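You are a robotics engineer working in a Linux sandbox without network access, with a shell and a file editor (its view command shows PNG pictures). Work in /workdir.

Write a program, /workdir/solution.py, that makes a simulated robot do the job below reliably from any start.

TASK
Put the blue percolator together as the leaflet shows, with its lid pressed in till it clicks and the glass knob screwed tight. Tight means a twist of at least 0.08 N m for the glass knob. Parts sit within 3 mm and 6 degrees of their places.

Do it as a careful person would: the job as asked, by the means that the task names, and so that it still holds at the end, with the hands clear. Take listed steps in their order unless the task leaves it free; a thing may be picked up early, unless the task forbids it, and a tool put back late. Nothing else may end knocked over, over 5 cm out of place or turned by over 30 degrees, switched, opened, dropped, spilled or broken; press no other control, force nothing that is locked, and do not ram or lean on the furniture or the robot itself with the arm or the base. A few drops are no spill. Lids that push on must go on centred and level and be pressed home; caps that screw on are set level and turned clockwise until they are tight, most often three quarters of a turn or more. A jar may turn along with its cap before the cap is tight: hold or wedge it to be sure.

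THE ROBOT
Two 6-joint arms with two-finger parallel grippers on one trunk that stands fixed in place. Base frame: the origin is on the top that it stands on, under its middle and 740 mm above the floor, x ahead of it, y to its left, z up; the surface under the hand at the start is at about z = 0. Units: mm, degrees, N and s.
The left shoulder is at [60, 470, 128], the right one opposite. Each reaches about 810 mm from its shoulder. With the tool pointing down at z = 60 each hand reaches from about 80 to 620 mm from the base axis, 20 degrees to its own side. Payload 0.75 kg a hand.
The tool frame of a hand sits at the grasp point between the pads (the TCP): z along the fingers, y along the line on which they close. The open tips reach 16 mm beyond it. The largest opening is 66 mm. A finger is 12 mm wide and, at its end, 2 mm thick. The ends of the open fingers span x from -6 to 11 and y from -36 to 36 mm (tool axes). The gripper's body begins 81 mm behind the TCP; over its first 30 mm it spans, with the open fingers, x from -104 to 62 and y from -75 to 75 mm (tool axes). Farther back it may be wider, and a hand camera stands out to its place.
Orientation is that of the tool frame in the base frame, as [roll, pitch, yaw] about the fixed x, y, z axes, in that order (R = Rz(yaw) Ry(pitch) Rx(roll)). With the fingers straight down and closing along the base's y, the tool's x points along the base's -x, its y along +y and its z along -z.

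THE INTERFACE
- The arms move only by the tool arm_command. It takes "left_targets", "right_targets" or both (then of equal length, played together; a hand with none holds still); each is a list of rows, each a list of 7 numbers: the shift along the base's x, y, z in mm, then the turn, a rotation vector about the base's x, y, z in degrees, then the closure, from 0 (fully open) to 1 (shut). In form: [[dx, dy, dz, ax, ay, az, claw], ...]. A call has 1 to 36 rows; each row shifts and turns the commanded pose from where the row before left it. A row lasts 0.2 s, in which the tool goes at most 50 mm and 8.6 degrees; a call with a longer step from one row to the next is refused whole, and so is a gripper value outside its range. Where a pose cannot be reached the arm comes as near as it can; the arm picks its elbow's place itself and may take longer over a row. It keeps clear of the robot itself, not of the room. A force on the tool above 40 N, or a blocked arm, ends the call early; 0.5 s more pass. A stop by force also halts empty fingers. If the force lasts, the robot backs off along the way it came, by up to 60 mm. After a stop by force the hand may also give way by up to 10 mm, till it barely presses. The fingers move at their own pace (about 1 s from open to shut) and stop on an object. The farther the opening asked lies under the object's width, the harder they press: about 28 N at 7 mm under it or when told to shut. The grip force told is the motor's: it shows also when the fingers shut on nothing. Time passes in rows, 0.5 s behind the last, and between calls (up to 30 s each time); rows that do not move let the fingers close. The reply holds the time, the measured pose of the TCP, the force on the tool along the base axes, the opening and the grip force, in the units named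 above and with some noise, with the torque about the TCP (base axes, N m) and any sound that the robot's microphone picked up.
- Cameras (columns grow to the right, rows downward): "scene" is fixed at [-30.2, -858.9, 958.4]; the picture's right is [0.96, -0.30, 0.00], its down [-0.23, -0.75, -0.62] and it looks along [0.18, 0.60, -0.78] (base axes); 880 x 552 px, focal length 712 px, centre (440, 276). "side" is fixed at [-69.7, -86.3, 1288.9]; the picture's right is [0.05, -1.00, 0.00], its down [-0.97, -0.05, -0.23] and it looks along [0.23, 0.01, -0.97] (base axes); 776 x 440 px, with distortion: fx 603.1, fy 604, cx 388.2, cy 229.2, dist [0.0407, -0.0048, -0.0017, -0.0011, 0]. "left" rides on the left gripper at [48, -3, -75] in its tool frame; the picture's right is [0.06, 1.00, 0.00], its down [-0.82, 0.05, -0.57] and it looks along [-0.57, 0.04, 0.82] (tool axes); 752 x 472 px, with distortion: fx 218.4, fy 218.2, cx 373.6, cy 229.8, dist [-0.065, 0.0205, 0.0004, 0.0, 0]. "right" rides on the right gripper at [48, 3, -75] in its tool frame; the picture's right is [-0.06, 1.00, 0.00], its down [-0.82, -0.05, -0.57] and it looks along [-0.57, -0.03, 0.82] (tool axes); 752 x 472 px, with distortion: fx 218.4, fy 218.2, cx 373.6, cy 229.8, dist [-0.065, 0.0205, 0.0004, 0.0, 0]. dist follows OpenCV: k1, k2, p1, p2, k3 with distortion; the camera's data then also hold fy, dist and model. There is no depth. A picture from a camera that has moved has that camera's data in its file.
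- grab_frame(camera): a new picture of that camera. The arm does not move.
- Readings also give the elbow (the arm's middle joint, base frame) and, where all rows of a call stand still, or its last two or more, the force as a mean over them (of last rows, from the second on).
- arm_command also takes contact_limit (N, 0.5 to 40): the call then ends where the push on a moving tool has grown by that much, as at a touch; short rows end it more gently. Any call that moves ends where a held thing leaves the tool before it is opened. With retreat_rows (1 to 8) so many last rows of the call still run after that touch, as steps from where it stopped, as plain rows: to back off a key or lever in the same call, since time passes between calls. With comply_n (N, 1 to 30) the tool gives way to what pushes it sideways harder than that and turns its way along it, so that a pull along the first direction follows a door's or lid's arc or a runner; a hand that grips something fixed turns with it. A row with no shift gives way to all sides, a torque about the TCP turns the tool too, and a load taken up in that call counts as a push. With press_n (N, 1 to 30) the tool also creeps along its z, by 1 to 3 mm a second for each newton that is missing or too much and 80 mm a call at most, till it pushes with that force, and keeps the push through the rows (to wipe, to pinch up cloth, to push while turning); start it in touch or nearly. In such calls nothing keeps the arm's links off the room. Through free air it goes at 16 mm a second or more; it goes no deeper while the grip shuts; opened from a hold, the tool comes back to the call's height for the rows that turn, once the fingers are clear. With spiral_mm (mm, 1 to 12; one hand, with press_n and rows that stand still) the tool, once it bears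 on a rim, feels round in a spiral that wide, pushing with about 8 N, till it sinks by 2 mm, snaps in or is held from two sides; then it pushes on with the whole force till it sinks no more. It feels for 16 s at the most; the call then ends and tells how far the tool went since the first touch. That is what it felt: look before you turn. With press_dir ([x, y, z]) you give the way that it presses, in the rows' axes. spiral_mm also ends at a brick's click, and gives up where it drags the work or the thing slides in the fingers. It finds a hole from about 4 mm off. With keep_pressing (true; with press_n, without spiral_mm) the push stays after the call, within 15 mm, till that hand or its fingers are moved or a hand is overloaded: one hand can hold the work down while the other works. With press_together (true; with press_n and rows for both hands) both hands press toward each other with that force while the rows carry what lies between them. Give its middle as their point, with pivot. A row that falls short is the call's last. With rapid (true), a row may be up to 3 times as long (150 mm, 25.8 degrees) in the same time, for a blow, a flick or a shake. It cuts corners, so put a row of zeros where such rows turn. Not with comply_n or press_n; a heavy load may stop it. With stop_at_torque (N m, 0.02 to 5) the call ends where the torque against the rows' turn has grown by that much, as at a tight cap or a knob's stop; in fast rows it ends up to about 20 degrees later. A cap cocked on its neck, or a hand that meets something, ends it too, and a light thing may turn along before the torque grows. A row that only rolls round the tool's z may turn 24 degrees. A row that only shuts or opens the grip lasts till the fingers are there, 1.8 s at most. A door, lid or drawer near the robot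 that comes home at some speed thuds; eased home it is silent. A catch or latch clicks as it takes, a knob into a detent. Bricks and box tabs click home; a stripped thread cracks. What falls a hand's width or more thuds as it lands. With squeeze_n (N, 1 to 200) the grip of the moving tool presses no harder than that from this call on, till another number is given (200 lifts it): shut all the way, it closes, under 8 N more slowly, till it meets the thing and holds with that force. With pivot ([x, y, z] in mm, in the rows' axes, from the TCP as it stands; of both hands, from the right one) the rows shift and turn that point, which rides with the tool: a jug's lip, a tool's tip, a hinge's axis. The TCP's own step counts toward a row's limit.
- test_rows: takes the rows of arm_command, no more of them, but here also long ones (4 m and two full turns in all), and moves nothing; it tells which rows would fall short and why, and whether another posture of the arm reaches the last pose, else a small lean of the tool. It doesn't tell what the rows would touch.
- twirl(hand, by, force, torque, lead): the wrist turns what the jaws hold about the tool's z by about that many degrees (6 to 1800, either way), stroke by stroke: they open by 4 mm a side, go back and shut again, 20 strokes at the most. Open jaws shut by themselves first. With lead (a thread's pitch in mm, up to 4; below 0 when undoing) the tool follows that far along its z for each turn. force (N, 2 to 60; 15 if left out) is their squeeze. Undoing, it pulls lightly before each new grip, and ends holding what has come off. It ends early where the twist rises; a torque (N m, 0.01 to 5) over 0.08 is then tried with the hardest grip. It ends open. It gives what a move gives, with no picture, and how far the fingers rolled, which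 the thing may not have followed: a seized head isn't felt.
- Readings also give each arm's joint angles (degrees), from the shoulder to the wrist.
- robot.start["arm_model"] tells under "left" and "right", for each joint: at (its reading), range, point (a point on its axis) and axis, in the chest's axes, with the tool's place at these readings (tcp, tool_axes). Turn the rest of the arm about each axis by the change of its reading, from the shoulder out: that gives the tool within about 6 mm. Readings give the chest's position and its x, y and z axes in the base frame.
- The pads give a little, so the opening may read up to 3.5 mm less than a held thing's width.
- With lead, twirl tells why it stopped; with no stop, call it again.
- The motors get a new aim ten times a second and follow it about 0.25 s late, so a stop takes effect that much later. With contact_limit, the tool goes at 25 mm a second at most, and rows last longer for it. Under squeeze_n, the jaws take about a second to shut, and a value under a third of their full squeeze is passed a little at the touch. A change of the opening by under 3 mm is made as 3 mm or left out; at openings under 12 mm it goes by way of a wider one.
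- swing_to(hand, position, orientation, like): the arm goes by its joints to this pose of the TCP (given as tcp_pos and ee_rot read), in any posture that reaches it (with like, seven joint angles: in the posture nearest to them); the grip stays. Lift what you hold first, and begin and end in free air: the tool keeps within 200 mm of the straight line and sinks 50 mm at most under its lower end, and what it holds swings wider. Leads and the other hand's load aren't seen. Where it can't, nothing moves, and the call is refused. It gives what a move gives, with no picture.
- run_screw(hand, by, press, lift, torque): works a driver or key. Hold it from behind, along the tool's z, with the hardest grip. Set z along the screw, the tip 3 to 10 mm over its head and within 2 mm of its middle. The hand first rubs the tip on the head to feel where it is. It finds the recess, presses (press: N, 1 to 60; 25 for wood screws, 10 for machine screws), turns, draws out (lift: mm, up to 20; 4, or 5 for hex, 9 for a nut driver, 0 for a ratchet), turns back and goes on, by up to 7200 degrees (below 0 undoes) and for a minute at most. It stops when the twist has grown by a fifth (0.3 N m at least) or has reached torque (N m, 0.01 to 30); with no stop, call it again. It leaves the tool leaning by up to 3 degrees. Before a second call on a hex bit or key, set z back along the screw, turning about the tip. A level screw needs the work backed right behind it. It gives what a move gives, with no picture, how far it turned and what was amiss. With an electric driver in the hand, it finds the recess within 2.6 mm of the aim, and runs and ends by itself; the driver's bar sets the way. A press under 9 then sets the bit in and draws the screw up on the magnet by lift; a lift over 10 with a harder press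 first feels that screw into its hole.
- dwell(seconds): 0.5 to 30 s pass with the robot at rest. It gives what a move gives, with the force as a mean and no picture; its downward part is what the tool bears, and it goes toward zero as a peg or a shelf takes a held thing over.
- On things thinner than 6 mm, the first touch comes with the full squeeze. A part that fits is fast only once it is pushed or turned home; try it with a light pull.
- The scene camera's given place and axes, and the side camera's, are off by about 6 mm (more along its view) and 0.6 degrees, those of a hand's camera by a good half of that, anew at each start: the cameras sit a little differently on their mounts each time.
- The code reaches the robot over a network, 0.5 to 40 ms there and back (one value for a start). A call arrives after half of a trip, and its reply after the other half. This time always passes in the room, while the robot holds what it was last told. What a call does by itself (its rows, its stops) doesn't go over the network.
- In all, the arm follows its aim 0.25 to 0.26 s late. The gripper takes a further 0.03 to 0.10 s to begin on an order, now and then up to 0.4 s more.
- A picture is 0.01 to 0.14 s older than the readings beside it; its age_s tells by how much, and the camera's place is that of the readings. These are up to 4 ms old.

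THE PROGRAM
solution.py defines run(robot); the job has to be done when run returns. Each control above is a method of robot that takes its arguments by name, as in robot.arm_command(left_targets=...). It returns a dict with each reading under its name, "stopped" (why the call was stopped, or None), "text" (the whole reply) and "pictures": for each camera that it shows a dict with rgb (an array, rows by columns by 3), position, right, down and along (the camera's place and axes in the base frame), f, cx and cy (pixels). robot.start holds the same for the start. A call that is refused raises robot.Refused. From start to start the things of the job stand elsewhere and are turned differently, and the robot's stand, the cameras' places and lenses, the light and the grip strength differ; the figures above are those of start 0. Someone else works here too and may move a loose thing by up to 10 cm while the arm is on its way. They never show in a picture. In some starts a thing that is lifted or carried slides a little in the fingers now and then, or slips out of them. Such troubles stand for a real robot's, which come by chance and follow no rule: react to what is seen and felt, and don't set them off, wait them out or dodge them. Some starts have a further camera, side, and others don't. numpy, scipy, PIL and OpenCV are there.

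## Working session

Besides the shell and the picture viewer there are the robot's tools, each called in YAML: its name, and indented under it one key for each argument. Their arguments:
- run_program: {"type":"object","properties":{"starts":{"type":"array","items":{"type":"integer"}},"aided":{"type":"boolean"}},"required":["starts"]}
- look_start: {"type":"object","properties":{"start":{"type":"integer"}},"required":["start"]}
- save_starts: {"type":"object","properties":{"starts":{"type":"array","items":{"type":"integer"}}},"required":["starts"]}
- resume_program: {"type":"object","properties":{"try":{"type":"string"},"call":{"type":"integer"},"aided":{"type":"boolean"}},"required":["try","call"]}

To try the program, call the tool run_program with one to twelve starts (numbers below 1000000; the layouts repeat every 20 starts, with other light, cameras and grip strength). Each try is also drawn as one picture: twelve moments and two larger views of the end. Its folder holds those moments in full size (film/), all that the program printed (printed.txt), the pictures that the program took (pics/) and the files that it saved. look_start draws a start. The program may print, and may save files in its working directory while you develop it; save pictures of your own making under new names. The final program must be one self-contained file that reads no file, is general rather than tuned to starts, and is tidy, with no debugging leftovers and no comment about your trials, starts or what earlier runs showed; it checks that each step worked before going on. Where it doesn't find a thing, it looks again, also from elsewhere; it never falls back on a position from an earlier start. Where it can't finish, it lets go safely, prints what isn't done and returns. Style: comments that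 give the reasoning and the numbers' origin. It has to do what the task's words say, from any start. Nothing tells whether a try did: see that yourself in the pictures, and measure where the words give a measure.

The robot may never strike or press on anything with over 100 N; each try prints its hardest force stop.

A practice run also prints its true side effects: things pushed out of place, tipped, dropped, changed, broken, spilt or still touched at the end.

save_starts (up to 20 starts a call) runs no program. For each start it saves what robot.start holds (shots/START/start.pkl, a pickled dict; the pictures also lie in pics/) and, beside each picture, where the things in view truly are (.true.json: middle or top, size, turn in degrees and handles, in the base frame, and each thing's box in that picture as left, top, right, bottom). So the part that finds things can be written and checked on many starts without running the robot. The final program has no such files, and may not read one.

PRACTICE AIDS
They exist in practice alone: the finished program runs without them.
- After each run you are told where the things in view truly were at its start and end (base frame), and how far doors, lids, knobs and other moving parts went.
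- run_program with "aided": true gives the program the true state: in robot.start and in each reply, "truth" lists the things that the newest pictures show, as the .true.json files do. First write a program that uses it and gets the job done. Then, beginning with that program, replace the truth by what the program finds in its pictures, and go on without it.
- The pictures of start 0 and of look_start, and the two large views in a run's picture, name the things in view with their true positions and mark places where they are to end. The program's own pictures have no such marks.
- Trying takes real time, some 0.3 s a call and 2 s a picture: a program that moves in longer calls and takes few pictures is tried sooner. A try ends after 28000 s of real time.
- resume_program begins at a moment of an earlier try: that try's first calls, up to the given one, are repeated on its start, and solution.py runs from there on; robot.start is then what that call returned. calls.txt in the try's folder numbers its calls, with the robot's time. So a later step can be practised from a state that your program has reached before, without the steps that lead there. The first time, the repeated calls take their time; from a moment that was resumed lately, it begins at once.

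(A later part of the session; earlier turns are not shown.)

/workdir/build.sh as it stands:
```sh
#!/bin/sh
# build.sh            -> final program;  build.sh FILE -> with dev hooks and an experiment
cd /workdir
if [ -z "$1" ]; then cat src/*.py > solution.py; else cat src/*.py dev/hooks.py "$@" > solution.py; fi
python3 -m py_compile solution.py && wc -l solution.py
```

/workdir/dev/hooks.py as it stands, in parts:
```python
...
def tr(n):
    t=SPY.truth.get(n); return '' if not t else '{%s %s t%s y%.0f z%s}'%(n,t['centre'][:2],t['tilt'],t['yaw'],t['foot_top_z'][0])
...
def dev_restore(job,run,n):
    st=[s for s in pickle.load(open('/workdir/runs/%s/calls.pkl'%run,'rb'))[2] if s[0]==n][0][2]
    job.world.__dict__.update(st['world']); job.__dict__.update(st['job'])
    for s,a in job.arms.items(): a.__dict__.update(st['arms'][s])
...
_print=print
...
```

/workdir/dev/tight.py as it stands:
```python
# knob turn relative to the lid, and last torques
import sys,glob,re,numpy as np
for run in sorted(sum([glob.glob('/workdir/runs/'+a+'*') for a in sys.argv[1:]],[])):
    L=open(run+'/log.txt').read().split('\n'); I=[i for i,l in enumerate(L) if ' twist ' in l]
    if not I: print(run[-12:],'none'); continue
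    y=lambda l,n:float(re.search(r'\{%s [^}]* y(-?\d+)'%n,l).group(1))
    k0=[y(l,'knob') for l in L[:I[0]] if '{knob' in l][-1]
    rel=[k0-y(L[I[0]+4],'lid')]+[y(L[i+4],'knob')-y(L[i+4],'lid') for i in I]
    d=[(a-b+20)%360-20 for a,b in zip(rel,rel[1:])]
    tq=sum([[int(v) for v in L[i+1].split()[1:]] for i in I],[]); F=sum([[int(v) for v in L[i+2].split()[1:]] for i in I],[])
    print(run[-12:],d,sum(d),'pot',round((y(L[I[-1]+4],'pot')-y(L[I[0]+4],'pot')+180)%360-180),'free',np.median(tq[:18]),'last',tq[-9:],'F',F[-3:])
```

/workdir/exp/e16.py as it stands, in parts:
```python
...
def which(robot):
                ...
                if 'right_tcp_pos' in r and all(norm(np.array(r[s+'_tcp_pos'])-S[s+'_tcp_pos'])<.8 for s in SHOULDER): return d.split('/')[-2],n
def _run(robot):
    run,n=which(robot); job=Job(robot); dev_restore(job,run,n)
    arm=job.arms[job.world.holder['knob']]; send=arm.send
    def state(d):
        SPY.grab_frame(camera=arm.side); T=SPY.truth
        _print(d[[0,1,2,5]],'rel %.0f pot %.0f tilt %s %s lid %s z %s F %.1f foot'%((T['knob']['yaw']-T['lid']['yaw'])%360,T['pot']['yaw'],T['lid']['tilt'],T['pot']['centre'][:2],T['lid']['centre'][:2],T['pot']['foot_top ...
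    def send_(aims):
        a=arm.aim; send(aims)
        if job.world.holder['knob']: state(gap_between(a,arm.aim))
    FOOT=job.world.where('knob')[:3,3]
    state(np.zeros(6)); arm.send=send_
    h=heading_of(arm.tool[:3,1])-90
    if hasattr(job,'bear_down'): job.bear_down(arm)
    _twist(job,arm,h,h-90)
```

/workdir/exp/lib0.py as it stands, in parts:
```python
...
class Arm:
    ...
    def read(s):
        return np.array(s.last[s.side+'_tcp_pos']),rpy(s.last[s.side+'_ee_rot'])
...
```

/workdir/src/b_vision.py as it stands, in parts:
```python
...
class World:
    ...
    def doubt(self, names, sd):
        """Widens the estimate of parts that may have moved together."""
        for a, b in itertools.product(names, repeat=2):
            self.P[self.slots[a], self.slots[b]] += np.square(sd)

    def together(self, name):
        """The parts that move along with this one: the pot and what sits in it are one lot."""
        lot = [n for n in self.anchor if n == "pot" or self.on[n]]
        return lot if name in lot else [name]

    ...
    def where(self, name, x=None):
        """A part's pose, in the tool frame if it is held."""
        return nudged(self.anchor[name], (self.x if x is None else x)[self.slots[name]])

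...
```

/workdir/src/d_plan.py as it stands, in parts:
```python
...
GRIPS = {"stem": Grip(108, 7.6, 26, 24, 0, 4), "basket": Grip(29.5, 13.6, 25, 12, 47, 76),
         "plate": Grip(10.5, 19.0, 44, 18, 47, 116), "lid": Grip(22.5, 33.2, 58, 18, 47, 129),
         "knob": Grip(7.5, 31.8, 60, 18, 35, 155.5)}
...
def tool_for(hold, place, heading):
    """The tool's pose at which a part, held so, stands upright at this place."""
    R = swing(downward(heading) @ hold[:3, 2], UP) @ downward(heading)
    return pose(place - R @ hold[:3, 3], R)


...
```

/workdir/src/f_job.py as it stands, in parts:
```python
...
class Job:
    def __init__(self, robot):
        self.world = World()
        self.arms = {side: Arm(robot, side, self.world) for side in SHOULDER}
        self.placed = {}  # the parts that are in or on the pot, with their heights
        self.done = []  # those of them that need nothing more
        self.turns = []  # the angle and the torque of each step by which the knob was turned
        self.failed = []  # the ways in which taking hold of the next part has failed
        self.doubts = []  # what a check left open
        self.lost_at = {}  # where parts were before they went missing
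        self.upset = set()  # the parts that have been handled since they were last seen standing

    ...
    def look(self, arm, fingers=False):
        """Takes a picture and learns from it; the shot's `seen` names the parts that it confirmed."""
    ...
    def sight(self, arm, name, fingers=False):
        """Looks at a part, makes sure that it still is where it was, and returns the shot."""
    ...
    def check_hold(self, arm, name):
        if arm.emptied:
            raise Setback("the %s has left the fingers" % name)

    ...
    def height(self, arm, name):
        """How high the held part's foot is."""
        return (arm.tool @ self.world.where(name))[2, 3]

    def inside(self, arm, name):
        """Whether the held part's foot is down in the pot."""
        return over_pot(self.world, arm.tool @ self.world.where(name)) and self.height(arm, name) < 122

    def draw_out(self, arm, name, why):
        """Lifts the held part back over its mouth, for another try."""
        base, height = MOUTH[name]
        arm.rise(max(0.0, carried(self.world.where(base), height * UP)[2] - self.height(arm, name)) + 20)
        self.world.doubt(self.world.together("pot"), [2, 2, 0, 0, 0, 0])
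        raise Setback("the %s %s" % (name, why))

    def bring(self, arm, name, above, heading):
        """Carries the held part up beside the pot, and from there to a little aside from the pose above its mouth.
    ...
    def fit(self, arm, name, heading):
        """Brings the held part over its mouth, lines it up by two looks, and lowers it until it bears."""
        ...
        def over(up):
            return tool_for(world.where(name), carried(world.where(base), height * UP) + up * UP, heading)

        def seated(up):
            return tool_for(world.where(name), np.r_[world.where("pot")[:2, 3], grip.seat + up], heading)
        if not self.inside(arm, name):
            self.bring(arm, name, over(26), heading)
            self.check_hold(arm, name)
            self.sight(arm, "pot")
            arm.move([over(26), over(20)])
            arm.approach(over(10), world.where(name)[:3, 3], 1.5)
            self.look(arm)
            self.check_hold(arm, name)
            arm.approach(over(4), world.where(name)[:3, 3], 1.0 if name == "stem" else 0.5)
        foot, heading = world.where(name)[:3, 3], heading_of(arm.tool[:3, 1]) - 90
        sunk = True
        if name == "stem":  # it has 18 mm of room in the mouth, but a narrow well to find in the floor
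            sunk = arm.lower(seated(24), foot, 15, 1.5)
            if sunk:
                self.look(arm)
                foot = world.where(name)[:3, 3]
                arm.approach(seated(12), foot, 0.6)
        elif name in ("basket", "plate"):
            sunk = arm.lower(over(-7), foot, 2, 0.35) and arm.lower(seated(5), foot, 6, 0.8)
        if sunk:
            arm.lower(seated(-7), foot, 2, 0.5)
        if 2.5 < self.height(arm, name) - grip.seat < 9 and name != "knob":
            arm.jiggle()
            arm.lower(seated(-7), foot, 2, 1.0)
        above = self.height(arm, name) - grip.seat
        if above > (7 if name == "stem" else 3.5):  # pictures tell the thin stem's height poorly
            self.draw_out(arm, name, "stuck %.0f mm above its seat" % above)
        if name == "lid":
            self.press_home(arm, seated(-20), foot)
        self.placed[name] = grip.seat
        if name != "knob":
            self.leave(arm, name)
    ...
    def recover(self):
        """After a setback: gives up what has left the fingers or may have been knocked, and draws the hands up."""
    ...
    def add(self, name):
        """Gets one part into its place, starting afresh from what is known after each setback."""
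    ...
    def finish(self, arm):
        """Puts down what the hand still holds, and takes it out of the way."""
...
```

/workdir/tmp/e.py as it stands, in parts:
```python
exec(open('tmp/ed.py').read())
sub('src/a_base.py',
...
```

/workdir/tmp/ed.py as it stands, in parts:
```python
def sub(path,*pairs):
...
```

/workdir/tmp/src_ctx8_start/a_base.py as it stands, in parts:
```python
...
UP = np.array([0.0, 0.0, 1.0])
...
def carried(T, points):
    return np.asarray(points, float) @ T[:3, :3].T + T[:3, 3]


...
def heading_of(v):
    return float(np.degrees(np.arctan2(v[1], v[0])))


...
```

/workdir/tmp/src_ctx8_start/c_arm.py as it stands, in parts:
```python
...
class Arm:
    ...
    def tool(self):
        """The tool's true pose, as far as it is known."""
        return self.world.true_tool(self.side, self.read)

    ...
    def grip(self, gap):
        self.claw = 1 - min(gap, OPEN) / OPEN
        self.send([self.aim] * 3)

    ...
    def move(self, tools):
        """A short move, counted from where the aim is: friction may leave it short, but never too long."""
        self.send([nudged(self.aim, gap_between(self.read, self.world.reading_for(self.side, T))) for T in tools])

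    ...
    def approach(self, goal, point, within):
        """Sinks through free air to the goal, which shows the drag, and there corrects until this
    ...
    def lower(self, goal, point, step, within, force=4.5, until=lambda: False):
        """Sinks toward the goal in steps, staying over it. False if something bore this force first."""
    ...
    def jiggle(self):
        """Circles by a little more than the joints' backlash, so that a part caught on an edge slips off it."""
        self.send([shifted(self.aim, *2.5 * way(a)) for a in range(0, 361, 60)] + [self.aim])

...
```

```bash
cd /workdir && python3 - <<'E'
exec(open('tmp/ed.py').read())
sub('src/f_job.py',
'''        def seated(up):
            return tool_for(world.where(name), np.r_[world.where("pot")[:2, 3], grip.seat + up], heading)
        if not self.inside(arm, name):
            self.bring(arm, name, over(26), heading)
            self.check_hold(arm, name)
            self.sight(arm, "pot")
            arm.move([over(26), over(20)])
            arm.approach(over(10), world.where(name)[:3, 3], 1.5)
            self.look(arm)
            self.check_hold(arm, name)
            arm.approach(over(4), world.where(name)[:3, 3], 1.0 if name == "stem" else 0.5)
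''',
'''        def seated(up):
            axis = carried(world.where(base), height * UP) if name == "knob" else world.where("pot")[:3, 3]
            return tool_for(world.where(name), np.r_[axis[:2], grip.seat + up], heading)

        def line_up():
            arm.approach(over(10), world.where(name)[:3, 3], 1.5)
            self.look(arm)
            self.check_hold(arm, name)
            arm.approach(over(4), world.where(name)[:3, 3], 1.0 if name == "stem" else 0.5)
        if not self.inside(arm, name):
            self.bring(arm, name, over(26), heading)
            self.check_hold(arm, name)
            self.sight(arm, "pot")
            arm.move([over(26), over(20)])
            line_up()
''',
'''        if 2.5 < self.height(arm, name) - grip.seat < 9 and name != "knob":
            arm.jiggle()
''',
'''        if name == "knob" and self.height(arm, name) > grip.seat + 0.3:  # the socket's rim is only 1.5 mm higher
            arm.rise(20)
            line_up()
            arm.lower(seated(-7), world.where(name)[:3, 3], 2, 0.5)
        elif 2.5 < self.height(arm, name) - grip.seat < 9:
            arm.jiggle()
''')
E
sed -n '/    def fit/,/    def leave/p' src/f_job.py
python3 - <<'E'
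s=open('/workdir/exp/e16.py').read()
s=s[:s.index('def _run')]+'''def _run(robot):
    run,n=which(robot); job=Job(robot); dev_restore(job,run,n)
    arm=job.arms[job.world.holder['knob']]
    def state(tag):
        SPY.grab_frame(camera=arm.side); _print(tag,tr('knob'),tr('lid'),'h %.1f'%job.height(arm,'knob'))
    state('before')
    GRIPS['knob']=GRIPS['knob']._replace(seat=152.0); job.inside=lambda *a:True
    rise=arm.rise
    def rise_(h): rise(h); state('risen')
    arm.rise=rise_
    job.fit(arm,'knob',heading_of(arm.tool[:3,1])-90); state('after')
'''
open('/workdir/exp/e17.py','w').write(s)
E
./build.sh exp/e17.py
```

```text
    def fit(self, arm, name, heading):
        """Brings the held part over its mouth, lines it up by two looks, and lowers it until it bears."""
        world, grip, (base, height) = self.world, GRIPS[name], MOUTH[name]

        def over(up):
            return tool_for(world.where(name), carried(world.where(base), height * UP) + up * UP, heading)

        def seated(up):
            axis = carried(world.where(base), height * UP) if name == "knob" else world.where("pot")[:3, 3]
            return tool_for(world.where(name), np.r_[axis[:2], grip.seat + up], heading)

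        def line_up():
            arm.approach(over(10), world.where(name)[:3, 3], 1.5)
            self.look(arm)
            self.check_hold(arm, name)
            arm.approach(over(4), world.where(name)[:3, 3], 1.0 if name == "stem" else 0.5)
        if not self.inside(arm, name):
            self.bring(arm, name, over(26), heading)
            self.check_hold(arm, name)
            self.sight(arm, "pot")
            arm.move([over(26), over(20)])
            line_up()
        foot, heading = world.where(name)[:3, 3], heading_of(arm.tool[:3, 1]) - 90
        sunk = True
        if name == "stem":  # it has 18 mm of room in the mouth, but a narrow well to find in the floor
            sunk = arm.lower(seated(24), foot, 15, 1.5)
            if sunk:
                self.look(arm)
                foot = world.where(name)[:3, 3]
                arm.approach(seated(12), foot, 0.6)
        elif name in ("basket", "plate"):
            sunk = arm.lower(over(-7), foot, 2, 0.35) and arm.lower(seated(5), foot, 6, 0.8)
        if sunk:
            arm.lower(seated(-7), foot, 2, 0.5)
        if name == "knob" and self.height(arm, name) > grip.seat + 0.3:  # the socket's rim is only 1.5 mm higher
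            arm.rise(20)
            line_up()
            arm.lower(seated(-7), world.where(name)[:3, 3], 2, 0.5)
        elif 2.5 < self.height(arm, name) - grip.seat < 9:
            arm.jiggle()
            arm.lower(seated(-7), foot, 2, 1.0)
        above = self.height(arm, name) - grip.seat
        if above > (7 if name == "stem" else 3.5):  # pictures tell the thin stem's height poorly
            self.draw_out(arm, name, "stuck %.0f mm above its seat" % above)
        if name == "lid":
            self.press_home(arm, seated(-20), foot)
        self.placed[name] = grip.seat
        if name != "knob":
            self.leave(arm, name)

    def leave(self, arm, name):
2151 solution.py
```

resume_program:
  try: "034_start237"
  call: 348
  aided: true

```text
start 237: the program crashed; ended at 365 s after 30 calls; force stops 0; side effects: perc knob is still touched; picture: runs/042_start237/film.png
truly, at the start (base frame, mm): percolator pot middle [241.0, -15.0, 68.0], turned -73.0 degrees; pump stem middle [418.0, 225.0, 68.0], turned -64.0 degrees; percolator basket middle [289.0, 308.0, 23.0], turned 160.0 degrees; spreader plate middle [312.0, 197.0, 9.0], turned -142.0 degrees; percolator lid middle [270.0, -218.0, 14.0], turned -100.0 degrees; glass knob middle [267.0, -498.0, 15.0], turned 139.0 degrees; leaflet middle [604.0, -270.0, 133.0], turned -105.0 degrees
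truly, at the end (base frame, mm): percolator pot middle [230.0, -18.0, 68.0], turned -73.0 degrees; pump stem middle [230.0, -16.0, 72.0], turned -111.0 degrees; spreader plate middle [229.0, -16.0, 125.0], turned 101.0 degrees; percolator lid middle [229.0, -17.0, 143.0], turned -128.0 degrees; glass knob middle [240.0, -15.0, 191.0], turned -3.0 degrees
before {knob [241.0, -14.0] t0 y-2 z154.0} {lid [241.0, -14.0] t0 y-128 z129.0} h 153.7
risen {knob [239.0, -14.0] t1 y-3 z178.0} {lid [229.0, -17.0] t0 y-128 z129.0} h 177.6
risen {knob [240.0, -15.0] t0 y-3 z176.0} {lid [229.0, -17.0] t0 y-128 z129.0} h 175.6
y)
         ~~~~^^^^^
  File "solution.py", line 2151, in _run
    job.fit(arm,'knob',heading_of(arm.tool[:3,1])-90); state('after')
    ~~~~~~~^^^^^^^^^^^^^^^^^^^^^^^^^^^^^^^^^^^^^^^^^^
  File "solution.py", line 2089, in g
    try: r=f(self,*a,**k)
           ~^^^^^^^^^^^^^
  File "solution.py", line 1813, in fit
    self.draw_out(arm, name, "stuck %.0f mm above its seat" % above)
    ~~~~~~~~~~~~~^^^^^^^^^^^^^^^^^^^^^^^^^^^^^^^^^^^^^^^^^^^^^^^^^^^
  File "solution.py", line 1751, in draw_out
    raise Setback("the %s %s" % (name, why))
<run_path>.Setback: the knob stuck 5 mm above its seat

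calls 30 t 365.1 real 56
Traceback (most recent call last):
  File "solution.py", line 2129, in run
    open('log.txt','w').write('\n'.join(LOG)+'\n'); pickle.dump((spy.calls,spy.shots,spy.states),open('calls.pkl','wb'))
                                                    ~~~~~~~~~~~^^^^^^^^^^^^^^^^^^^^^^^^^^^^^^^^^^^^^^^^^^^^^^^^^^^^^^^^^
AttributeError: Can't get local object '_run.<locals>.<lambda>'
```

```bash
cd /workdir && python3 - <<'E'
exec(open('tmp/ed.py').read())
sub('src/f_job.py',
'''
        def line_up():
            arm.approach(over(10), world.where(name)[:3, 3], 1.5)
            self.look(arm)
            self.check_hold(arm, name)
            arm.approach(over(4), world.where(name)[:3, 3], 1.0 if name == "stem" else 0.5)
        if not self.inside''',
'''        if not self.inside''',
'''            line_up()
        foot, heading =''',
'''            arm.approach(over(10), world.where(name)[:3, 3], 1.5)
            self.look(arm)
            self.check_hold(arm, name)
            arm.approach(over(4), world.where(name)[:3, 3], 1.0 if name == "stem" else 0.5)
        foot, heading =''',
'''        if sunk:
            arm.lower(seated(-7), foot, 2, 0.5)
        if name == "knob" and self.height(arm, name) > grip.seat + 0.3:  # the socket's rim is only 1.5 mm higher
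            arm.rise(20)
            line_up()
            arm.lower(seated(-7), world.where(name)[:3, 3], 2, 0.5)
        elif 2.5 < self.height(arm, name) - grip.seat < 9:
''',
'''        elif name == "knob":
            sunk = arm.lower(over(-1), foot, 2, 0.5)
        if sunk:  # once the socket guides the knob, corrections would only drag the pot
            arm.lower(seated(-7), foot, 2, 2.0 if name == "knob" else 0.5)
        if 2.5 < self.height(arm, name) - grip.seat < 9 and name != "knob":
''',
'''        if name == "lid":
            self.press_home''',
'''        if name == "knob" and above > 0.7 and name not in self.drawn_out:  # the rim is only 1.5 mm higher
            self.draw_out(arm, name, "seemed to stand on the socket's rim")
        if name == "lid":
            self.press_home''',
'''        self.world.doubt(self.world.together("pot"), [2, 2, 0, 0, 0, 0])
        raise Setback''',
'''        self.world.doubt(self.world.together("pot"), [2, 2, 0, 0, 0, 0])
        self.drawn_out.add(name)
        raise Setback''',
'''        self.turns = []  # the angle''',
'''        self.drawn_out = set()  # the parts that have needed another try to get in
        self.turns = []  # the angle''')
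s=open('/workdir/exp/e16.py').read()
s=s[:s.index('def _run')]+'''def _run(robot):
    run,n=which(robot); job=Job(robot); dev_restore(job,run,n)
    arm=job.arms[job.world.holder['knob']]; del job.placed['knob']
    try: job.draw_out(arm,'knob','test')
    except Setback: job.recover()
    SPY.grab_frame(camera=arm.side); _print(tr('knob'),tr('lid'))
    job.add('knob')
    for a in job.arms.values(): job.finish(a)
'''
open('/workdir/exp/e17.py','w').write(s)
E
./build.sh exp/e17.py; sed -n '/    def fit/,/    def leave/p' src/f_job.py; awk 'length>115' src/*.py
```

```text
2147 solution.py
    def fit(self, arm, name, heading):
        """Brings the held part over its mouth, lines it up by two looks, and lowers it until it bears."""
        world, grip, (base, height) = self.world, GRIPS[name], MOUTH[name]

        def over(up):
            return tool_for(world.where(name), carried(world.where(base), height * UP) + up * UP, heading)

        def seated(up):
            axis = carried(world.where(base), height * UP) if name == "knob" else world.where("pot")[:3, 3]
            return tool_for(world.where(name), np.r_[axis[:2], grip.seat + up], heading)
        if not self.inside(arm, name):
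            self.bring(arm, name, over(26), heading)
            self.check_hold(arm, name)
            self.sight(arm, "pot")
            arm.move([over(26), over(20)])
            arm.approach(over(10), world.where(name)[:3, 3], 1.5)
            self.look(arm)
            self.check_hold(arm, name)
            arm.approach(over(4), world.where(name)[:3, 3], 1.0 if name == "stem" else 0.5)
        foot, heading = world.where(name)[:3, 3], heading_of(arm.tool[:3, 1]) - 90
        sunk = True
        if name == "stem":  # it has 18 mm of room in the mouth, but a narrow well to find in the floor
            sunk = arm.lower(seated(24), foot, 15, 1.5)
            if sunk:
                self.look(arm)
                foot = world.where(name)[:3, 3]
                arm.approach(seated(12), foot, 0.6)
        elif name in ("basket", "plate"):
            sunk = arm.lower(over(-7), foot, 2, 0.35) and arm.lower(seated(5), foot, 6, 0.8)
        elif name == "knob":
            sunk = arm.lower(over(-1), foot, 2, 0.5)
        if sunk:  # once the socket guides the knob, corrections would only drag the pot
            arm.lower(seated(-7), foot, 2, 2.0 if name == "knob" else 0.5)
        if 2.5 < self.height(arm, name) - grip.seat < 9 and name != "knob":
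            arm.jiggle()
            arm.lower(seated(-7), foot, 2, 1.0)
        above = self.height(arm, name) - grip.seat
        if above > (7 if name == "stem" else 3.5):  # pictures tell the thin stem's height poorly
            self.draw_out(arm, name, "stuck %.0f mm above its seat" % above)
        if name == "knob" and above > 0.7 and name not in self.drawn_out:  # the rim is only 1.5 mm higher
            self.draw_out(arm, name, "seemed to stand on the socket's rim")
        if name == "lid":
            self.press_home(arm, seated(-20), foot)
        self.placed[name] = grip.seat
        if name != "knob":
            self.leave(arm, name)

    def leave(self, arm, name):
```

resume_program:
  try: "034_start237"
  call: 348
  aided: true

```text
start 237: the program ran to its end; ended at 347 s after 3 calls; force stops 0; side effects: perc knob is still touched; picture: runs/043_start237/film.png
truly, at the start (base frame, mm): percolator pot middle [241.0, -15.0, 68.0], turned -73.0 degrees; pump stem middle [418.0, 225.0, 68.0], turned -64.0 degrees; percolator basket middle [289.0, 308.0, 23.0], turned 160.0 degrees; spreader plate middle [312.0, 197.0, 9.0], turned -142.0 degrees; percolator lid middle [270.0, -218.0, 14.0], turned -100.0 degrees; glass knob middle [267.0, -498.0, 15.0], turned 139.0 degrees; leaflet middle [604.0, -270.0, 133.0], turned -105.0 degrees
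truly, at the end (base frame, mm): percolator pot middle [242.0, -15.0, 68.0], turned -73.0 degrees; pump stem middle [240.0, -13.0, 72.0], turned -111.0 degrees; spreader plate middle [240.0, -13.0, 125.0], turned 101.0 degrees; percolator lid middle [241.0, -14.0, 143.0], turned -128.0 degrees; glass knob middle [241.0, -14.0, 169.0], turned -2.0 degrees; leaflet middle [604.0, -270.0, 133.0], turned -105.0 degrees
Traceback (most recent call last):
  File "solution.py", line 2124, in run
    try: _run(spy)
         ~~~~^^^^^
  File "solution.py", line 2141, in _run
    run,n=which(robot); job=Job(robot); dev_restore(job,run,n)
          ~~~~~^^^^^^^
  File "solution.py", line 2135, in which
    C,_,ST=pickle.load(open(d,'rb'))
           ~~~~~~~~~~~^^^^^^^^^^^^^^
EOFError: Ran out of input

calls 3 t 0 real 0
```

```bash
cd /workdir && rm runs/042_start237/calls.pkl && cut -c1-200 runs/042_start237/log.txt | head -12
```

```text
   4 fit right knob -142.7343166024686
   7   lower False 3 calls [-1.1  0.3 -8.7] F 8.9 drag 4.0
  15   approach 5 calls [ 0.3 -1.1  1.8] drag 4.4
  17   look knob 0.67/36/s1 ~lid 0.21/69/s4 | hand [ 2.9  0.1 23.8] lean [ 1.2 -0.7] gap 32.0 {knob [240.0, -13.0] t0 y-3 z165.0}
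  25   approach 8 calls [-0.4 -0.   0.6] drag 4.3
  28   lower False 3 calls [ -0.4  -0.3 -11.6] F 11.1 drag 4.8
  30 Traceback (most recent call last):
  File "solution.py", line 2125, in run
    try: _run(spy)
         ~~~~^^^^^
  File "solution.py", line 2151, in _run
    job.fit(arm,'knob',heading_of(arm.tool[:3,1])-90); state('after')
```

resume_program:
  try: "034_start237"
  call: 348
  aided: true

```text
start 237: the program ran to its end; ended at 545 s after 223 calls; force stops 0; side effects: none; picture: runs/044_start237/film.png
truly, at the start (base frame, mm): percolator pot middle [241.0, -15.0, 68.0], turned -73.0 degrees; pump stem middle [418.0, 225.0, 68.0], turned -64.0 degrees; percolator basket middle [289.0, 308.0, 23.0], turned 160.0 degrees; spreader plate middle [312.0, 197.0, 9.0], turned -142.0 degrees; percolator lid middle [270.0, -218.0, 14.0], turned -100.0 degrees; glass knob middle [267.0, -498.0, 15.0], turned 139.0 degrees; leaflet middle [604.0, -270.0, 133.0], turned -105.0 degrees
truly, at the end (base frame, mm): percolator pot middle [232.0, -19.0, 68.0], turned -80.0 degrees; percolator lid middle [232.0, -17.0, 143.0], turned -136.0 degrees; glass knob middle [232.0, -17.0, 165.0], turned -11.0 degrees; leaflet middle [604.0, -270.0, 133.0], turned -105.0 degrees
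{knob [241.0, -15.0] t1 y-3 z182.0} {lid [231.0, -16.0] t0 y-130 z129.0}
calls 223 t 545.1 real 555
```

```bash
cd /workdir && cut -c1-200 runs/044_start237/log.txt | head -60; python3 dev/tight.py 044
```

```text
   5 recover
   6 add knob
   6 fit right knob 218.28831748556772
  11   look knob 0.63/38/s0 ~lid 0.74/150/s20 lid 0.74/150/s3 | hand [ 3.   0.2 24.2] lean [ 0.9 -0.9] gap 32.0 {knob [212.0, -37.0] t0 y-2 z182.0}
  17   approach 5 calls [-0.1 -0.7  0.7] drag 4.4
  19   look knob 0.67/39/s3 lid 0.89/68/s3 ~pot 0.99/12/s0 | hand [ 3.1  0.3 24.5] lean [-0.3 -1.1] gap 32.0 {knob [231.0, -15.0] t0 y-2 z165.0}
  20   approach 1 calls [ 0.3 -0.2 -1. ] drag 3.0
  23   lower True 3 calls [ 0.3  0.3 -0.7] F 2.7 drag 2.8
  25   lower False 2 calls [ 0.6 -0.1 -4.6] F 9.8 drag 2.8
  25 screw
  27   lower False 2 calls [-0.1 -0.  -2.9] F 11.9 drag 2.8
  34   twist False 
        tq -2 0 -3 0 -1 9 1 8 7 
        Fz 11 12 2 12 12 -2 3 2 5 
        z  173.2 173.2 173.2 173.2 173.0 173.1 173.1 173.4 173.4 gap 32.0
  35     {knob [231.0, -16.0] t0 y-74 z153.0} {lid [231.0, -16.0] t0 y-131 z129.0} {pot [232.0, -18.0] t0 y-76 z0.0}
  38 screw
  43   look lid 0.89/87/s0 
  47   approach 4 calls [ 0.4  0.4 -0.8] drag 5.2
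  51   lower True 4 calls [-0.6  0.8 -0. ] F 4.6 drag 4.8
  53   lower True 2 calls [-0.3  0.8  1.2] F 3.1 drag 4.6
  55   look lid 0.94/84/s0 
  66   lower False 10 calls [-0.  -0.  -8.6] F 15.2 drag 4.6
  70   twist False 
        tq -6 -7 0 -4 -4 -2 -2 -7 -1 -6 2 2 8 9 
        Fz 4 6 8 9 10 10 12 12 13 15 8 11 7 8 
        z  179.3 179.4 179.3 179.3 179.3 179.3 179.2 179.2 179.2 179.2 179.2 179.3 179.2 179.1 gap 31.5
  71     {knob [231.0, -16.0] t0 y-126 z153.0} {lid [231.0, -16.0] t0 y-131 z129.0} {pot [232.0, -18.0] t0 y-76 z0.0}
  75 screw
  80   look lid 0.90/87/s0 
  84   approach 4 calls [0.1 0.7 0.4] drag 5.6
  87   lower True 3 calls [-0.3 -0.2 -0.7] F 2.9 drag 5.4
  89   lower True 2 calls [-0.2 -0.3 -0.7] F 4.1 drag 5.2
  91   look lid 0.95/76/s1 
 102   lower False 10 calls [-0.5  0.1 -7.3] F 14.8 drag 5.2
 108   twist False 
        tq -5 -2 1 -7 -4 -3 -1 -1 0 2 0 -4 10 -1 6 12 
        Fz 0 5 8 8 9 11 11 13 13 15 14 10 5 10 8 10 
        z  178.1 178.1 178.1 178.1 178.1 178.0 177.9 177.9 177.9 177.9 177.9 178.2 178.2 178.3 178.0 177.8 gap 31.1
 109     {knob [231.0, -16.0] t0 y151 z152.0} {lid [231.0, -16.0] t0 y-131 z129.0} {pot [232.0, -18.0] t0 y-76 z0.0}
 113 screw
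 118   look lid 0.88/87/s0 
 123   approach 5 calls [-0.2  0.1 -0.2] drag 5.4
 128   lower True 5 calls [ 0.3 -0.7 -0.2] F 3.5 drag 5.0
 129   lower True 1 calls [ 0.3 -0.6 -0.1] F 3.0 drag 4.8
 131   look lid 0.95/75/s1 
 141   lower False 9 calls [-0.2  0.7 -7.8] F 14.9 drag 4.8
 149   twist False 
        tq -1 -2 -3 -3 1 -4 -1 0 0 4 6 2 6 3 7 6 7 
        Fz 4 7 7 9 11 10 12 14 15 6 7 10 9 9 9 10 11 
        z  178.6 178.6 178.7 178.6 178.5 178.7 178.7 178.6 178.6 178.7 178.2 179.0 178.5 178.3 178.2 178.2 178.0 gap 31.3
 150     {knob [231.0, -16.0] t0 y36 z151.0} {lid [231.0, -16.0] t0 y-131 z129.0} {pot [231.0, -18.0] t0 y-76 z0.0}
 153 screw
 158   look lid 0.89/87/s0 
 163   approach 5 calls [0.1 0.2 1. ] drag 4.9
 166   lower True 3 calls [-0.3 -0.3 -0.6] F 3.4 drag 4.5
 168   lower True 2 calls [ 1.5 -0.9 -0.5] F 3.1 drag 4.1
 170   look lid 0.94/74/s1 
 178   lower False 7 calls [-0.1  0.6 -4.9] F 13.3 drag 4.1
 186   twist False 
044_start237 [72.0, 52.0, 83.0, 115.0, 39.0, 2.0] 363.0 pot -3 free -1.5 last [-5, 6, 0, -3, 0, 0, -1, 1, 23] F [13, 14, 14]
```

```bash
cd /workdir && ./build.sh exp/none.py
```

```text
2129 solution.py
```

run_program:
  starts: [207,239,241,302,208,227,248,249,250,251,252,253]
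  aided: true

```text
start 207: the program ran to its end; ended at 511 s after 502 calls; force stops 0; side effects: none; picture: runs/045_start207/film.png
truly, at the start (base frame, mm): percolator pot middle [237.0, -69.0, 68.0], turned 171.0 degrees; pump stem middle [285.0, 125.0, 68.0], turned -57.0 degrees; percolator basket middle [274.0, 253.0, 23.0], turned 164.0 degrees; spreader plate middle [294.0, 385.0, 9.0], turned -90.0 degrees; percolator lid middle [280.0, -218.0, 14.0], turned 105.0 degrees; glass knob middle [414.0, -372.0, 15.0], turned 98.0 degrees; leaflet middle [684.0, -300.0, 133.0], turned -81.0 degrees
truly, at the end (base frame, mm): percolator pot middle [239.0, -68.0, 68.0], turned 169.0 degrees; pump stem middle [241.0, -68.0, 72.0], turned -102.0 degrees; percolator basket middle [241.0, -68.0, 98.0], turned -1.0 degrees; spreader plate middle [241.0, -69.0, 125.0], turned 80.0 degrees; percolator lid middle [241.0, -68.0, 143.0], turned 146.0 degrees; glass knob middle [241.0, -68.0, 165.0], turned -68.0 degrees
502 The percolator is put together.
calls 502 t 511.2 real 1333

start 239: the program ran to its end; ended at 646 s after 629 calls; force stops 0; side effects: none; picture: runs/045_start239/film.png
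truly, at the start (base frame, mm): percolator pot middle [250.0, -69.0, 68.0], turned 128.0 degrees; pump stem middle [76.0, 284.0, 68.0], turned 67.0 degrees; percolator basket middle [138.0, 118.0, 23.0], turned -91.0 degrees; spreader plate middle [244.0, 175.0, 9.0], turned -101.0 degrees; percolator lid middle [368.0, -348.0, 14.0], turned -40.0 degrees; glass knob middle [78.0, -337.0, 15.0], turned 132.0 degrees; leaflet middle [583.0, -351.0, 133.0], turned -82.0 degrees
truly, at the end (base frame, mm): percolator pot middle [252.0, -68.0, 68.0], turned 120.0 degrees; pump stem middle [252.0, -70.0, 72.0], turned 38.0 degrees; percolator basket middle [252.0, -71.0, 98.0], turned 40.0 degrees; spreader plate middle [252.0, -70.0, 125.0], turned 108.0 degrees; percolator lid middle [253.0, -70.0, 143.0], turned -16.0 degrees; glass knob middle [253.0, -70.0, 165.0], turned -106.0 degrees; leaflet middle [583.0, -351.0, 133.0], turned -82.0 degrees
184 Setback: the right arm stopped: stopped in row 5 (right hand): the held thing left the tool.
629 The percolator is put together.
calls 629 t 646.5 real 1640

start 241: the program ran to its end; ended at 507 s after 523 calls; force stops 0; side effects: none; picture: runs/045_start241/film.png
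truly, at the start (base frame, mm): percolator pot middle [218.0, 18.0, 68.0], turned -13.0 degrees; pump stem middle [310.0, 141.0, 68.0], turned 179.0 degrees; percolator basket middle [-4.0, 146.0, 23.0], turned 174.0 degrees; spreader plate middle [431.0, 187.0, 9.0], turned 47.0 degrees; percolator lid middle [47.0, -140.0, 14.0], turned -171.0 degrees; glass knob middle [191.0, -487.0, 15.0], turned 156.0 degrees; leaflet middle [398.0, -383.0, 133.0], turned -91.0 degrees
truly, at the end (base frame, mm): percolator pot middle [214.0, 11.0, 68.0], turned -16.0 degrees; pump stem middle [213.0, 11.0, 72.0], turned 155.0 degrees; percolator basket middle [213.0, 11.0, 98.0], turned -157.0 degrees; spreader plate middle [213.0, 11.0, 125.0], turned -20.0 degrees; percolator lid middle [212.0, 12.0, 143.0], turned 56.0 degrees; glass knob middle [212.0, 12.0, 165.0], turned 23.0 degrees; leaflet middle [398.0, -383.0, 133.0], turned -91.0 degrees
523 The percolator is put together.
calls 523 t 507.2 real 1388

start 302: the program ran to its end; ended at 499 s after 505 calls; force stops 0; side effects: none; picture: runs/045_start302/film.png
truly, at the start (base frame, mm): percolator pot middle [243.0, 73.0, 68.0], turned -130.0 degrees; pump stem middle [323.0, 421.0, 68.0], turned -153.0 degrees; percolator basket middle [135.0, 313.0, 23.0], turned -32.0 degrees; spreader plate middle [335.0, 255.0, 9.0], turned -148.0 degrees; percolator lid middle [218.0, -280.0, 14.0], turned -125.0 degrees; glass knob middle [321.0, -417.0, 15.0], turned 124.0 degrees; leaflet middle [490.0, -453.0, 133.0], turned -93.0 degrees
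truly, at the end (base frame, mm): percolator pot middle [242.0, 71.0, 68.0], turned -130.0 degrees; pump stem middle [243.0, 72.0, 72.0], turned 154.0 degrees; percolator basket middle [243.0, 72.0, 98.0], turned -32.0 degrees; spreader plate middle [243.0, 72.0, 125.0], turned -174.0 degrees; percolator lid middle [243.0, 72.0, 143.0], turned 135.0 degrees; glass knob middle [243.0, 72.0, 165.0], turned 131.0 degrees; leaflet middle [490.0, -453.0, 133.0], turned -93.0 degrees
505 The percolator is put together.
calls 505 t 499.3 real 1363

start 208: the program ran to its end; ended at 653 s after 647 calls; force stops 0; side effects: none; picture: runs/045_start208/film.png
truly, at the start (base frame, mm): percolator pot middle [223.0, -169.0, 68.0], turned -24.0 degrees; pump stem middle [337.0, 134.0, 68.0], turned 83.0 degrees; percolator basket middle [242.0, 144.0, 23.0], turned -80.0 degrees; spreader plate middle [372.0, 302.0, 9.0], turned 55.0 degrees; percolator lid middle [361.0, -354.0, 14.0], turned 100.0 degrees; glass knob middle [234.0, -498.0, 15.0], turned 166.0 degrees; leaflet middle [608.0, -424.0, 133.0], turned -86.0 degrees
truly, at the end (base frame, mm): percolator pot middle [223.0, -168.0, 68.0], turned -25.0 degrees; pump stem middle [222.0, -167.0, 72.0], turned 53.0 degrees; percolator basket middle [221.0, -166.0, 98.0], turned -105.0 degrees; spreader plate middle [221.0, -166.0, 125.0], turned 4.0 degrees; percolator lid middle [221.0, -168.0, 143.0], turned 135.0 degrees; glass knob middle [221.0, -168.0, 165.0], turned 26.0 degrees; leaflet middle [608.0, -424.0, 133.0], turned -86.0 degrees
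423 Setback: the right arm stopped: stopped in row 15 (right hand): the held thing left the tool.
647 The percolator is put together.
calls 647 t 652.9 real 1607

start 227: the program ran to its end; ended at 503 s after 508 calls; force stops 0; side effects: none; picture: runs/045_start227/film.png
truly, at the start (base frame, mm): percolator pot middle [237.0, -69.0, 68.0], turned 171.0 degrees; pump stem middle [285.0, 125.0, 68.0], turned -57.0 degrees; percolator basket middle [274.0, 253.0, 23.0], turned 164.0 degrees; spreader plate middle [294.0, 385.0, 9.0], turned -90.0 degrees; percolator lid middle [280.0, -218.0, 14.0], turned 105.0 degrees; glass knob middle [414.0, -372.0, 15.0], turned 98.0 degrees; leaflet middle [684.0, -300.0, 133.0], turned -81.0 degrees
truly, at the end (base frame, mm): percolator pot middle [239.0, -69.0, 68.0], turned 166.0 degrees; pump stem middle [240.0, -70.0, 72.0], turned -102.0 degrees; percolator basket middle [240.0, -70.0, 98.0], turned -3.0 degrees; spreader plate middle [240.0, -69.0, 125.0], turned 75.0 degrees; percolator lid middle [240.0, -70.0, 143.0], turned 143.0 degrees; glass knob middle [240.0, -70.0, 165.0], turned -71.0 degrees
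508 The percolator is put together.
calls 508 t 502.8 real 1366

start 248: the program ran to its end; ended at 610 s after 603 calls; force stops 0; side effects: none; picture: runs/045_start248/film.png
truly, at the start (base frame, mm): percolator pot middle [223.0, -169.0, 68.0], turned -24.0 degrees; pump stem middle [337.0, 134.0, 68.0], turned 83.0 degrees; percolator basket middle [242.0, 144.0, 23.0], turned -80.0 degrees; spreader plate middle [372.0, 302.0, 9.0], turned 55.0 degrees; percolator lid middle [361.0, -354.0, 14.0], turned 100.0 degrees; glass knob middle [234.0, -498.0, 15.0], turned 166.0 degrees; leaflet middle [608.0, -424.0, 133.0], turned -86.0 degrees
truly, at the end (base frame, mm): percolator pot middle [223.0, -167.0, 68.0], turned -33.0 degrees; pump stem middle [222.0, -166.0, 72.0], turned 47.0 degrees; percolator basket middle [222.0, -166.0, 98.0], turned -119.0 degrees; spreader plate middle [222.0, -166.0, 125.0], turned -5.0 degrees; percolator lid middle [222.0, -166.0, 143.0], turned 128.0 degrees; glass knob middle [222.0, -166.0, 165.0], turned 17.0 degrees; leaflet middle [608.0, -424.0, 133.0], turned -86.0 degrees
172 Setback: the basket isn't where it was.
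603 The percolator is put together.
calls 603 t 610.3 real 1525

start 249: the program ran to its end; ended at 589 s after 601 calls; force stops 0; side effects: none; picture: runs/045_start249/film.png
truly, at the start (base frame, mm): percolator pot middle [317.0, -129.0, 68.0], turned -90.0 degrees; pump stem middle [212.0, 162.0, 68.0], turned -179.0 degrees; percolator basket middle [39.0, 110.0, 23.0], turned 40.0 degrees; spreader plate middle [336.0, 328.0, 9.0], turned -34.0 degrees; percolator lid middle [126.0, -183.0, 14.0], turned 138.0 degrees; glass knob middle [332.0, -545.0, 15.0], turned -39.0 degrees; leaflet middle [562.0, -371.0, 133.0], turned -86.0 degrees
truly, at the end (base frame, mm): percolator pot middle [321.0, -130.0, 68.0], turned -97.0 degrees; pump stem middle [320.0, -128.0, 72.0], turned 145.0 degrees; percolator basket middle [320.0, -128.0, 98.0], turned -52.0 degrees; spreader plate middle [320.0, -128.0, 125.0], turned -113.0 degrees; percolator lid middle [321.0, -128.0, 143.0], turned 105.0 degrees; glass knob middle [321.0, -128.0, 165.0], turned 158.0 degrees; leaflet middle [562.0, -371.0, 133.0], turned -86.0 degrees
437 Setback: the fingers closed to 0 mm, which isn't the knob.
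601 The percolator is put together.
calls 601 t 589.0 real 1488

start 250: the program ran to its end; ended at 906 s after 826 calls; force stops 0; side effects: none; picture: runs/045_start250/film.png
truly, at the start (base frame, mm): percolator pot middle [257.0, -58.0, 68.0], turned 174.0 degrees; pump stem middle [61.0, -92.0, 68.0], turned 41.0 degrees; percolator basket middle [170.0, 154.0, 23.0], turned -31.0 degrees; spreader plate middle [281.0, 164.0, 9.0], turned -145.0 degrees; percolator lid middle [39.0, -307.0, 14.0], turned 55.0 degrees; glass knob middle [200.0, -516.0, 15.0], turned 136.0 degrees; leaflet middle [413.0, -463.0, 133.0], turned -99.0 degrees
truly, at the end (base frame, mm): percolator pot middle [260.0, -58.0, 68.0], turned 170.0 degrees; pump stem middle [261.0, -58.0, 72.0], turned 23.0 degrees; percolator basket middle [262.0, -58.0, 98.0], turned -150.0 degrees; spreader plate middle [261.0, -58.0, 125.0], turned 76.0 degrees; percolator lid middle [261.0, -59.0, 143.0], turned 12.0 degrees; glass knob middle [261.0, -59.0, 165.0], turned 3.0 degrees; leaflet middle [413.0, -463.0, 133.0], turned -99.0 degrees
143 Setback: the left arm stopped: stopped in row 20 (left hand): the held thing left the tool.
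490 Setback: the right arm stopped: stopped in row 1 (right hand): the held thing left the tool.
545 Setback: the right arm stopped: stopped in row 3 (right hand): the held thing left the tool.
826 The percolator is put together.
calls 826 t 906.4 real 2122

start 251: the program ran to its end; ended at 701 s after 681 calls; force stops 0; side effects: none; picture: runs/045_start251/film.png
truly, at the start (base frame, mm): percolator pot middle [174.0, -129.0, 68.0], turned 20.0 degrees; pump stem middle [188.0, 73.0, 68.0], turned -150.0 degrees; percolator basket middle [74.0, 205.0, 23.0], turned -119.0 degrees; spreader plate middle [215.0, 330.0, 9.0], turned 139.0 degrees; percolator lid middle [226.0, -317.0, 14.0], turned -3.0 degrees; glass knob middle [106.0, -318.0, 15.0], turned 36.0 degrees; leaflet middle [458.0, -364.0, 133.0], turned -85.0 degrees
truly, at the end (base frame, mm): percolator pot middle [175.0, -126.0, 68.0], turned 13.0 degrees; pump stem middle [174.0, -126.0, 72.0], turned -159.0 degrees; percolator basket middle [173.0, -126.0, 98.0], turned -115.0 degrees; spreader plate middle [174.0, -125.0, 125.0], turned 96.0 degrees; percolator lid middle [174.0, -127.0, 143.0], turned 17.0 degrees; glass knob middle [174.0, -127.0, 165.0], turned 172.0 degrees; leaflet middle [458.0, -364.0, 133.0], turned -85.0 degrees
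444 Setback: the right arm stopped: out of reach.
681 The percolator is put together.
calls 681 t 701.1 real 1738

start 252: the program ran to its end; ended at 536 s after 557 calls; force stops 0; side effects: none; picture: runs/045_start252/film.png
truly, at the start (base frame, mm): percolator pot middle [152.0, -122.0, 68.0], turned 162.0 degrees; pump stem middle [172.0, 37.0, 68.0], turned -93.0 degrees; percolator basket middle [196.0, 120.0, 23.0], turned 157.0 degrees; spreader plate middle [100.0, 246.0, 9.0], turned -42.0 degrees; percolator lid middle [82.0, -295.0, 14.0], turned -105.0 degrees; glass knob middle [336.0, -350.0, 15.0], turned 41.0 degrees; leaflet middle [471.0, -459.0, 133.0], turned -94.0 degrees
truly, at the end (base frame, mm): percolator pot middle [156.0, -123.0, 68.0], turned 159.0 degrees; pump stem middle [157.0, -123.0, 72.0], turned -98.0 degrees; percolator basket middle [158.0, -123.0, 98.0], turned 164.0 degrees; spreader plate middle [157.0, -122.0, 125.0], turned -26.0 degrees; percolator lid middle [157.0, -124.0, 143.0], turned -118.0 degrees; glass knob middle [157.0, -124.0, 165.0], turned -172.0 degrees; leaflet middle [471.0, -459.0, 133.0], turned -94.0 degrees
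557 The percolator is put together.
calls 557 t 535.9 real 1386

start 253: the program ran to its end; ended at 391 s after 402 calls; force stops 0; side effects: none; picture: runs/045_start253/film.png
truly, at the start (base frame, mm): percolator pot middle [57.0, -263.0, 68.0], turned 173.0 degrees; pump stem middle [239.0, -82.0, 68.0], turned -136.0 degrees; percolator basket middle [145.0, -62.0, 23.0], turned 83.0 degrees; spreader plate middle [178.0, 45.0, 9.0], turned 129.0 degrees; percolator lid middle [328.0, -304.0, 14.0], turned -142.0 degrees; glass knob middle [302.0, -593.0, 15.0], turned -49.0 degrees; leaflet middle [509.0, -462.0, 133.0], turned -97.0 degrees
truly, at the end (base frame, mm): percolator pot middle [57.0, -262.0, 68.0], turned 165.0 degrees; pump stem middle [59.0, -263.0, 72.0], turned -114.0 degrees; percolator basket middle [59.0, -264.0, 98.0], turned 87.0 degrees; spreader plate middle [59.0, -263.0, 125.0], turned 135.0 degrees; percolator lid middle [59.0, -263.0, 143.0], turned -91.0 degrees; glass knob middle [59.0, -263.0, 165.0], turned -165.0 degrees; leaflet middle [509.0, -462.0, 133.0], turned -97.0 degrees
402 The percolator is put together.
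calls 402 t 390.9 real 1067
```

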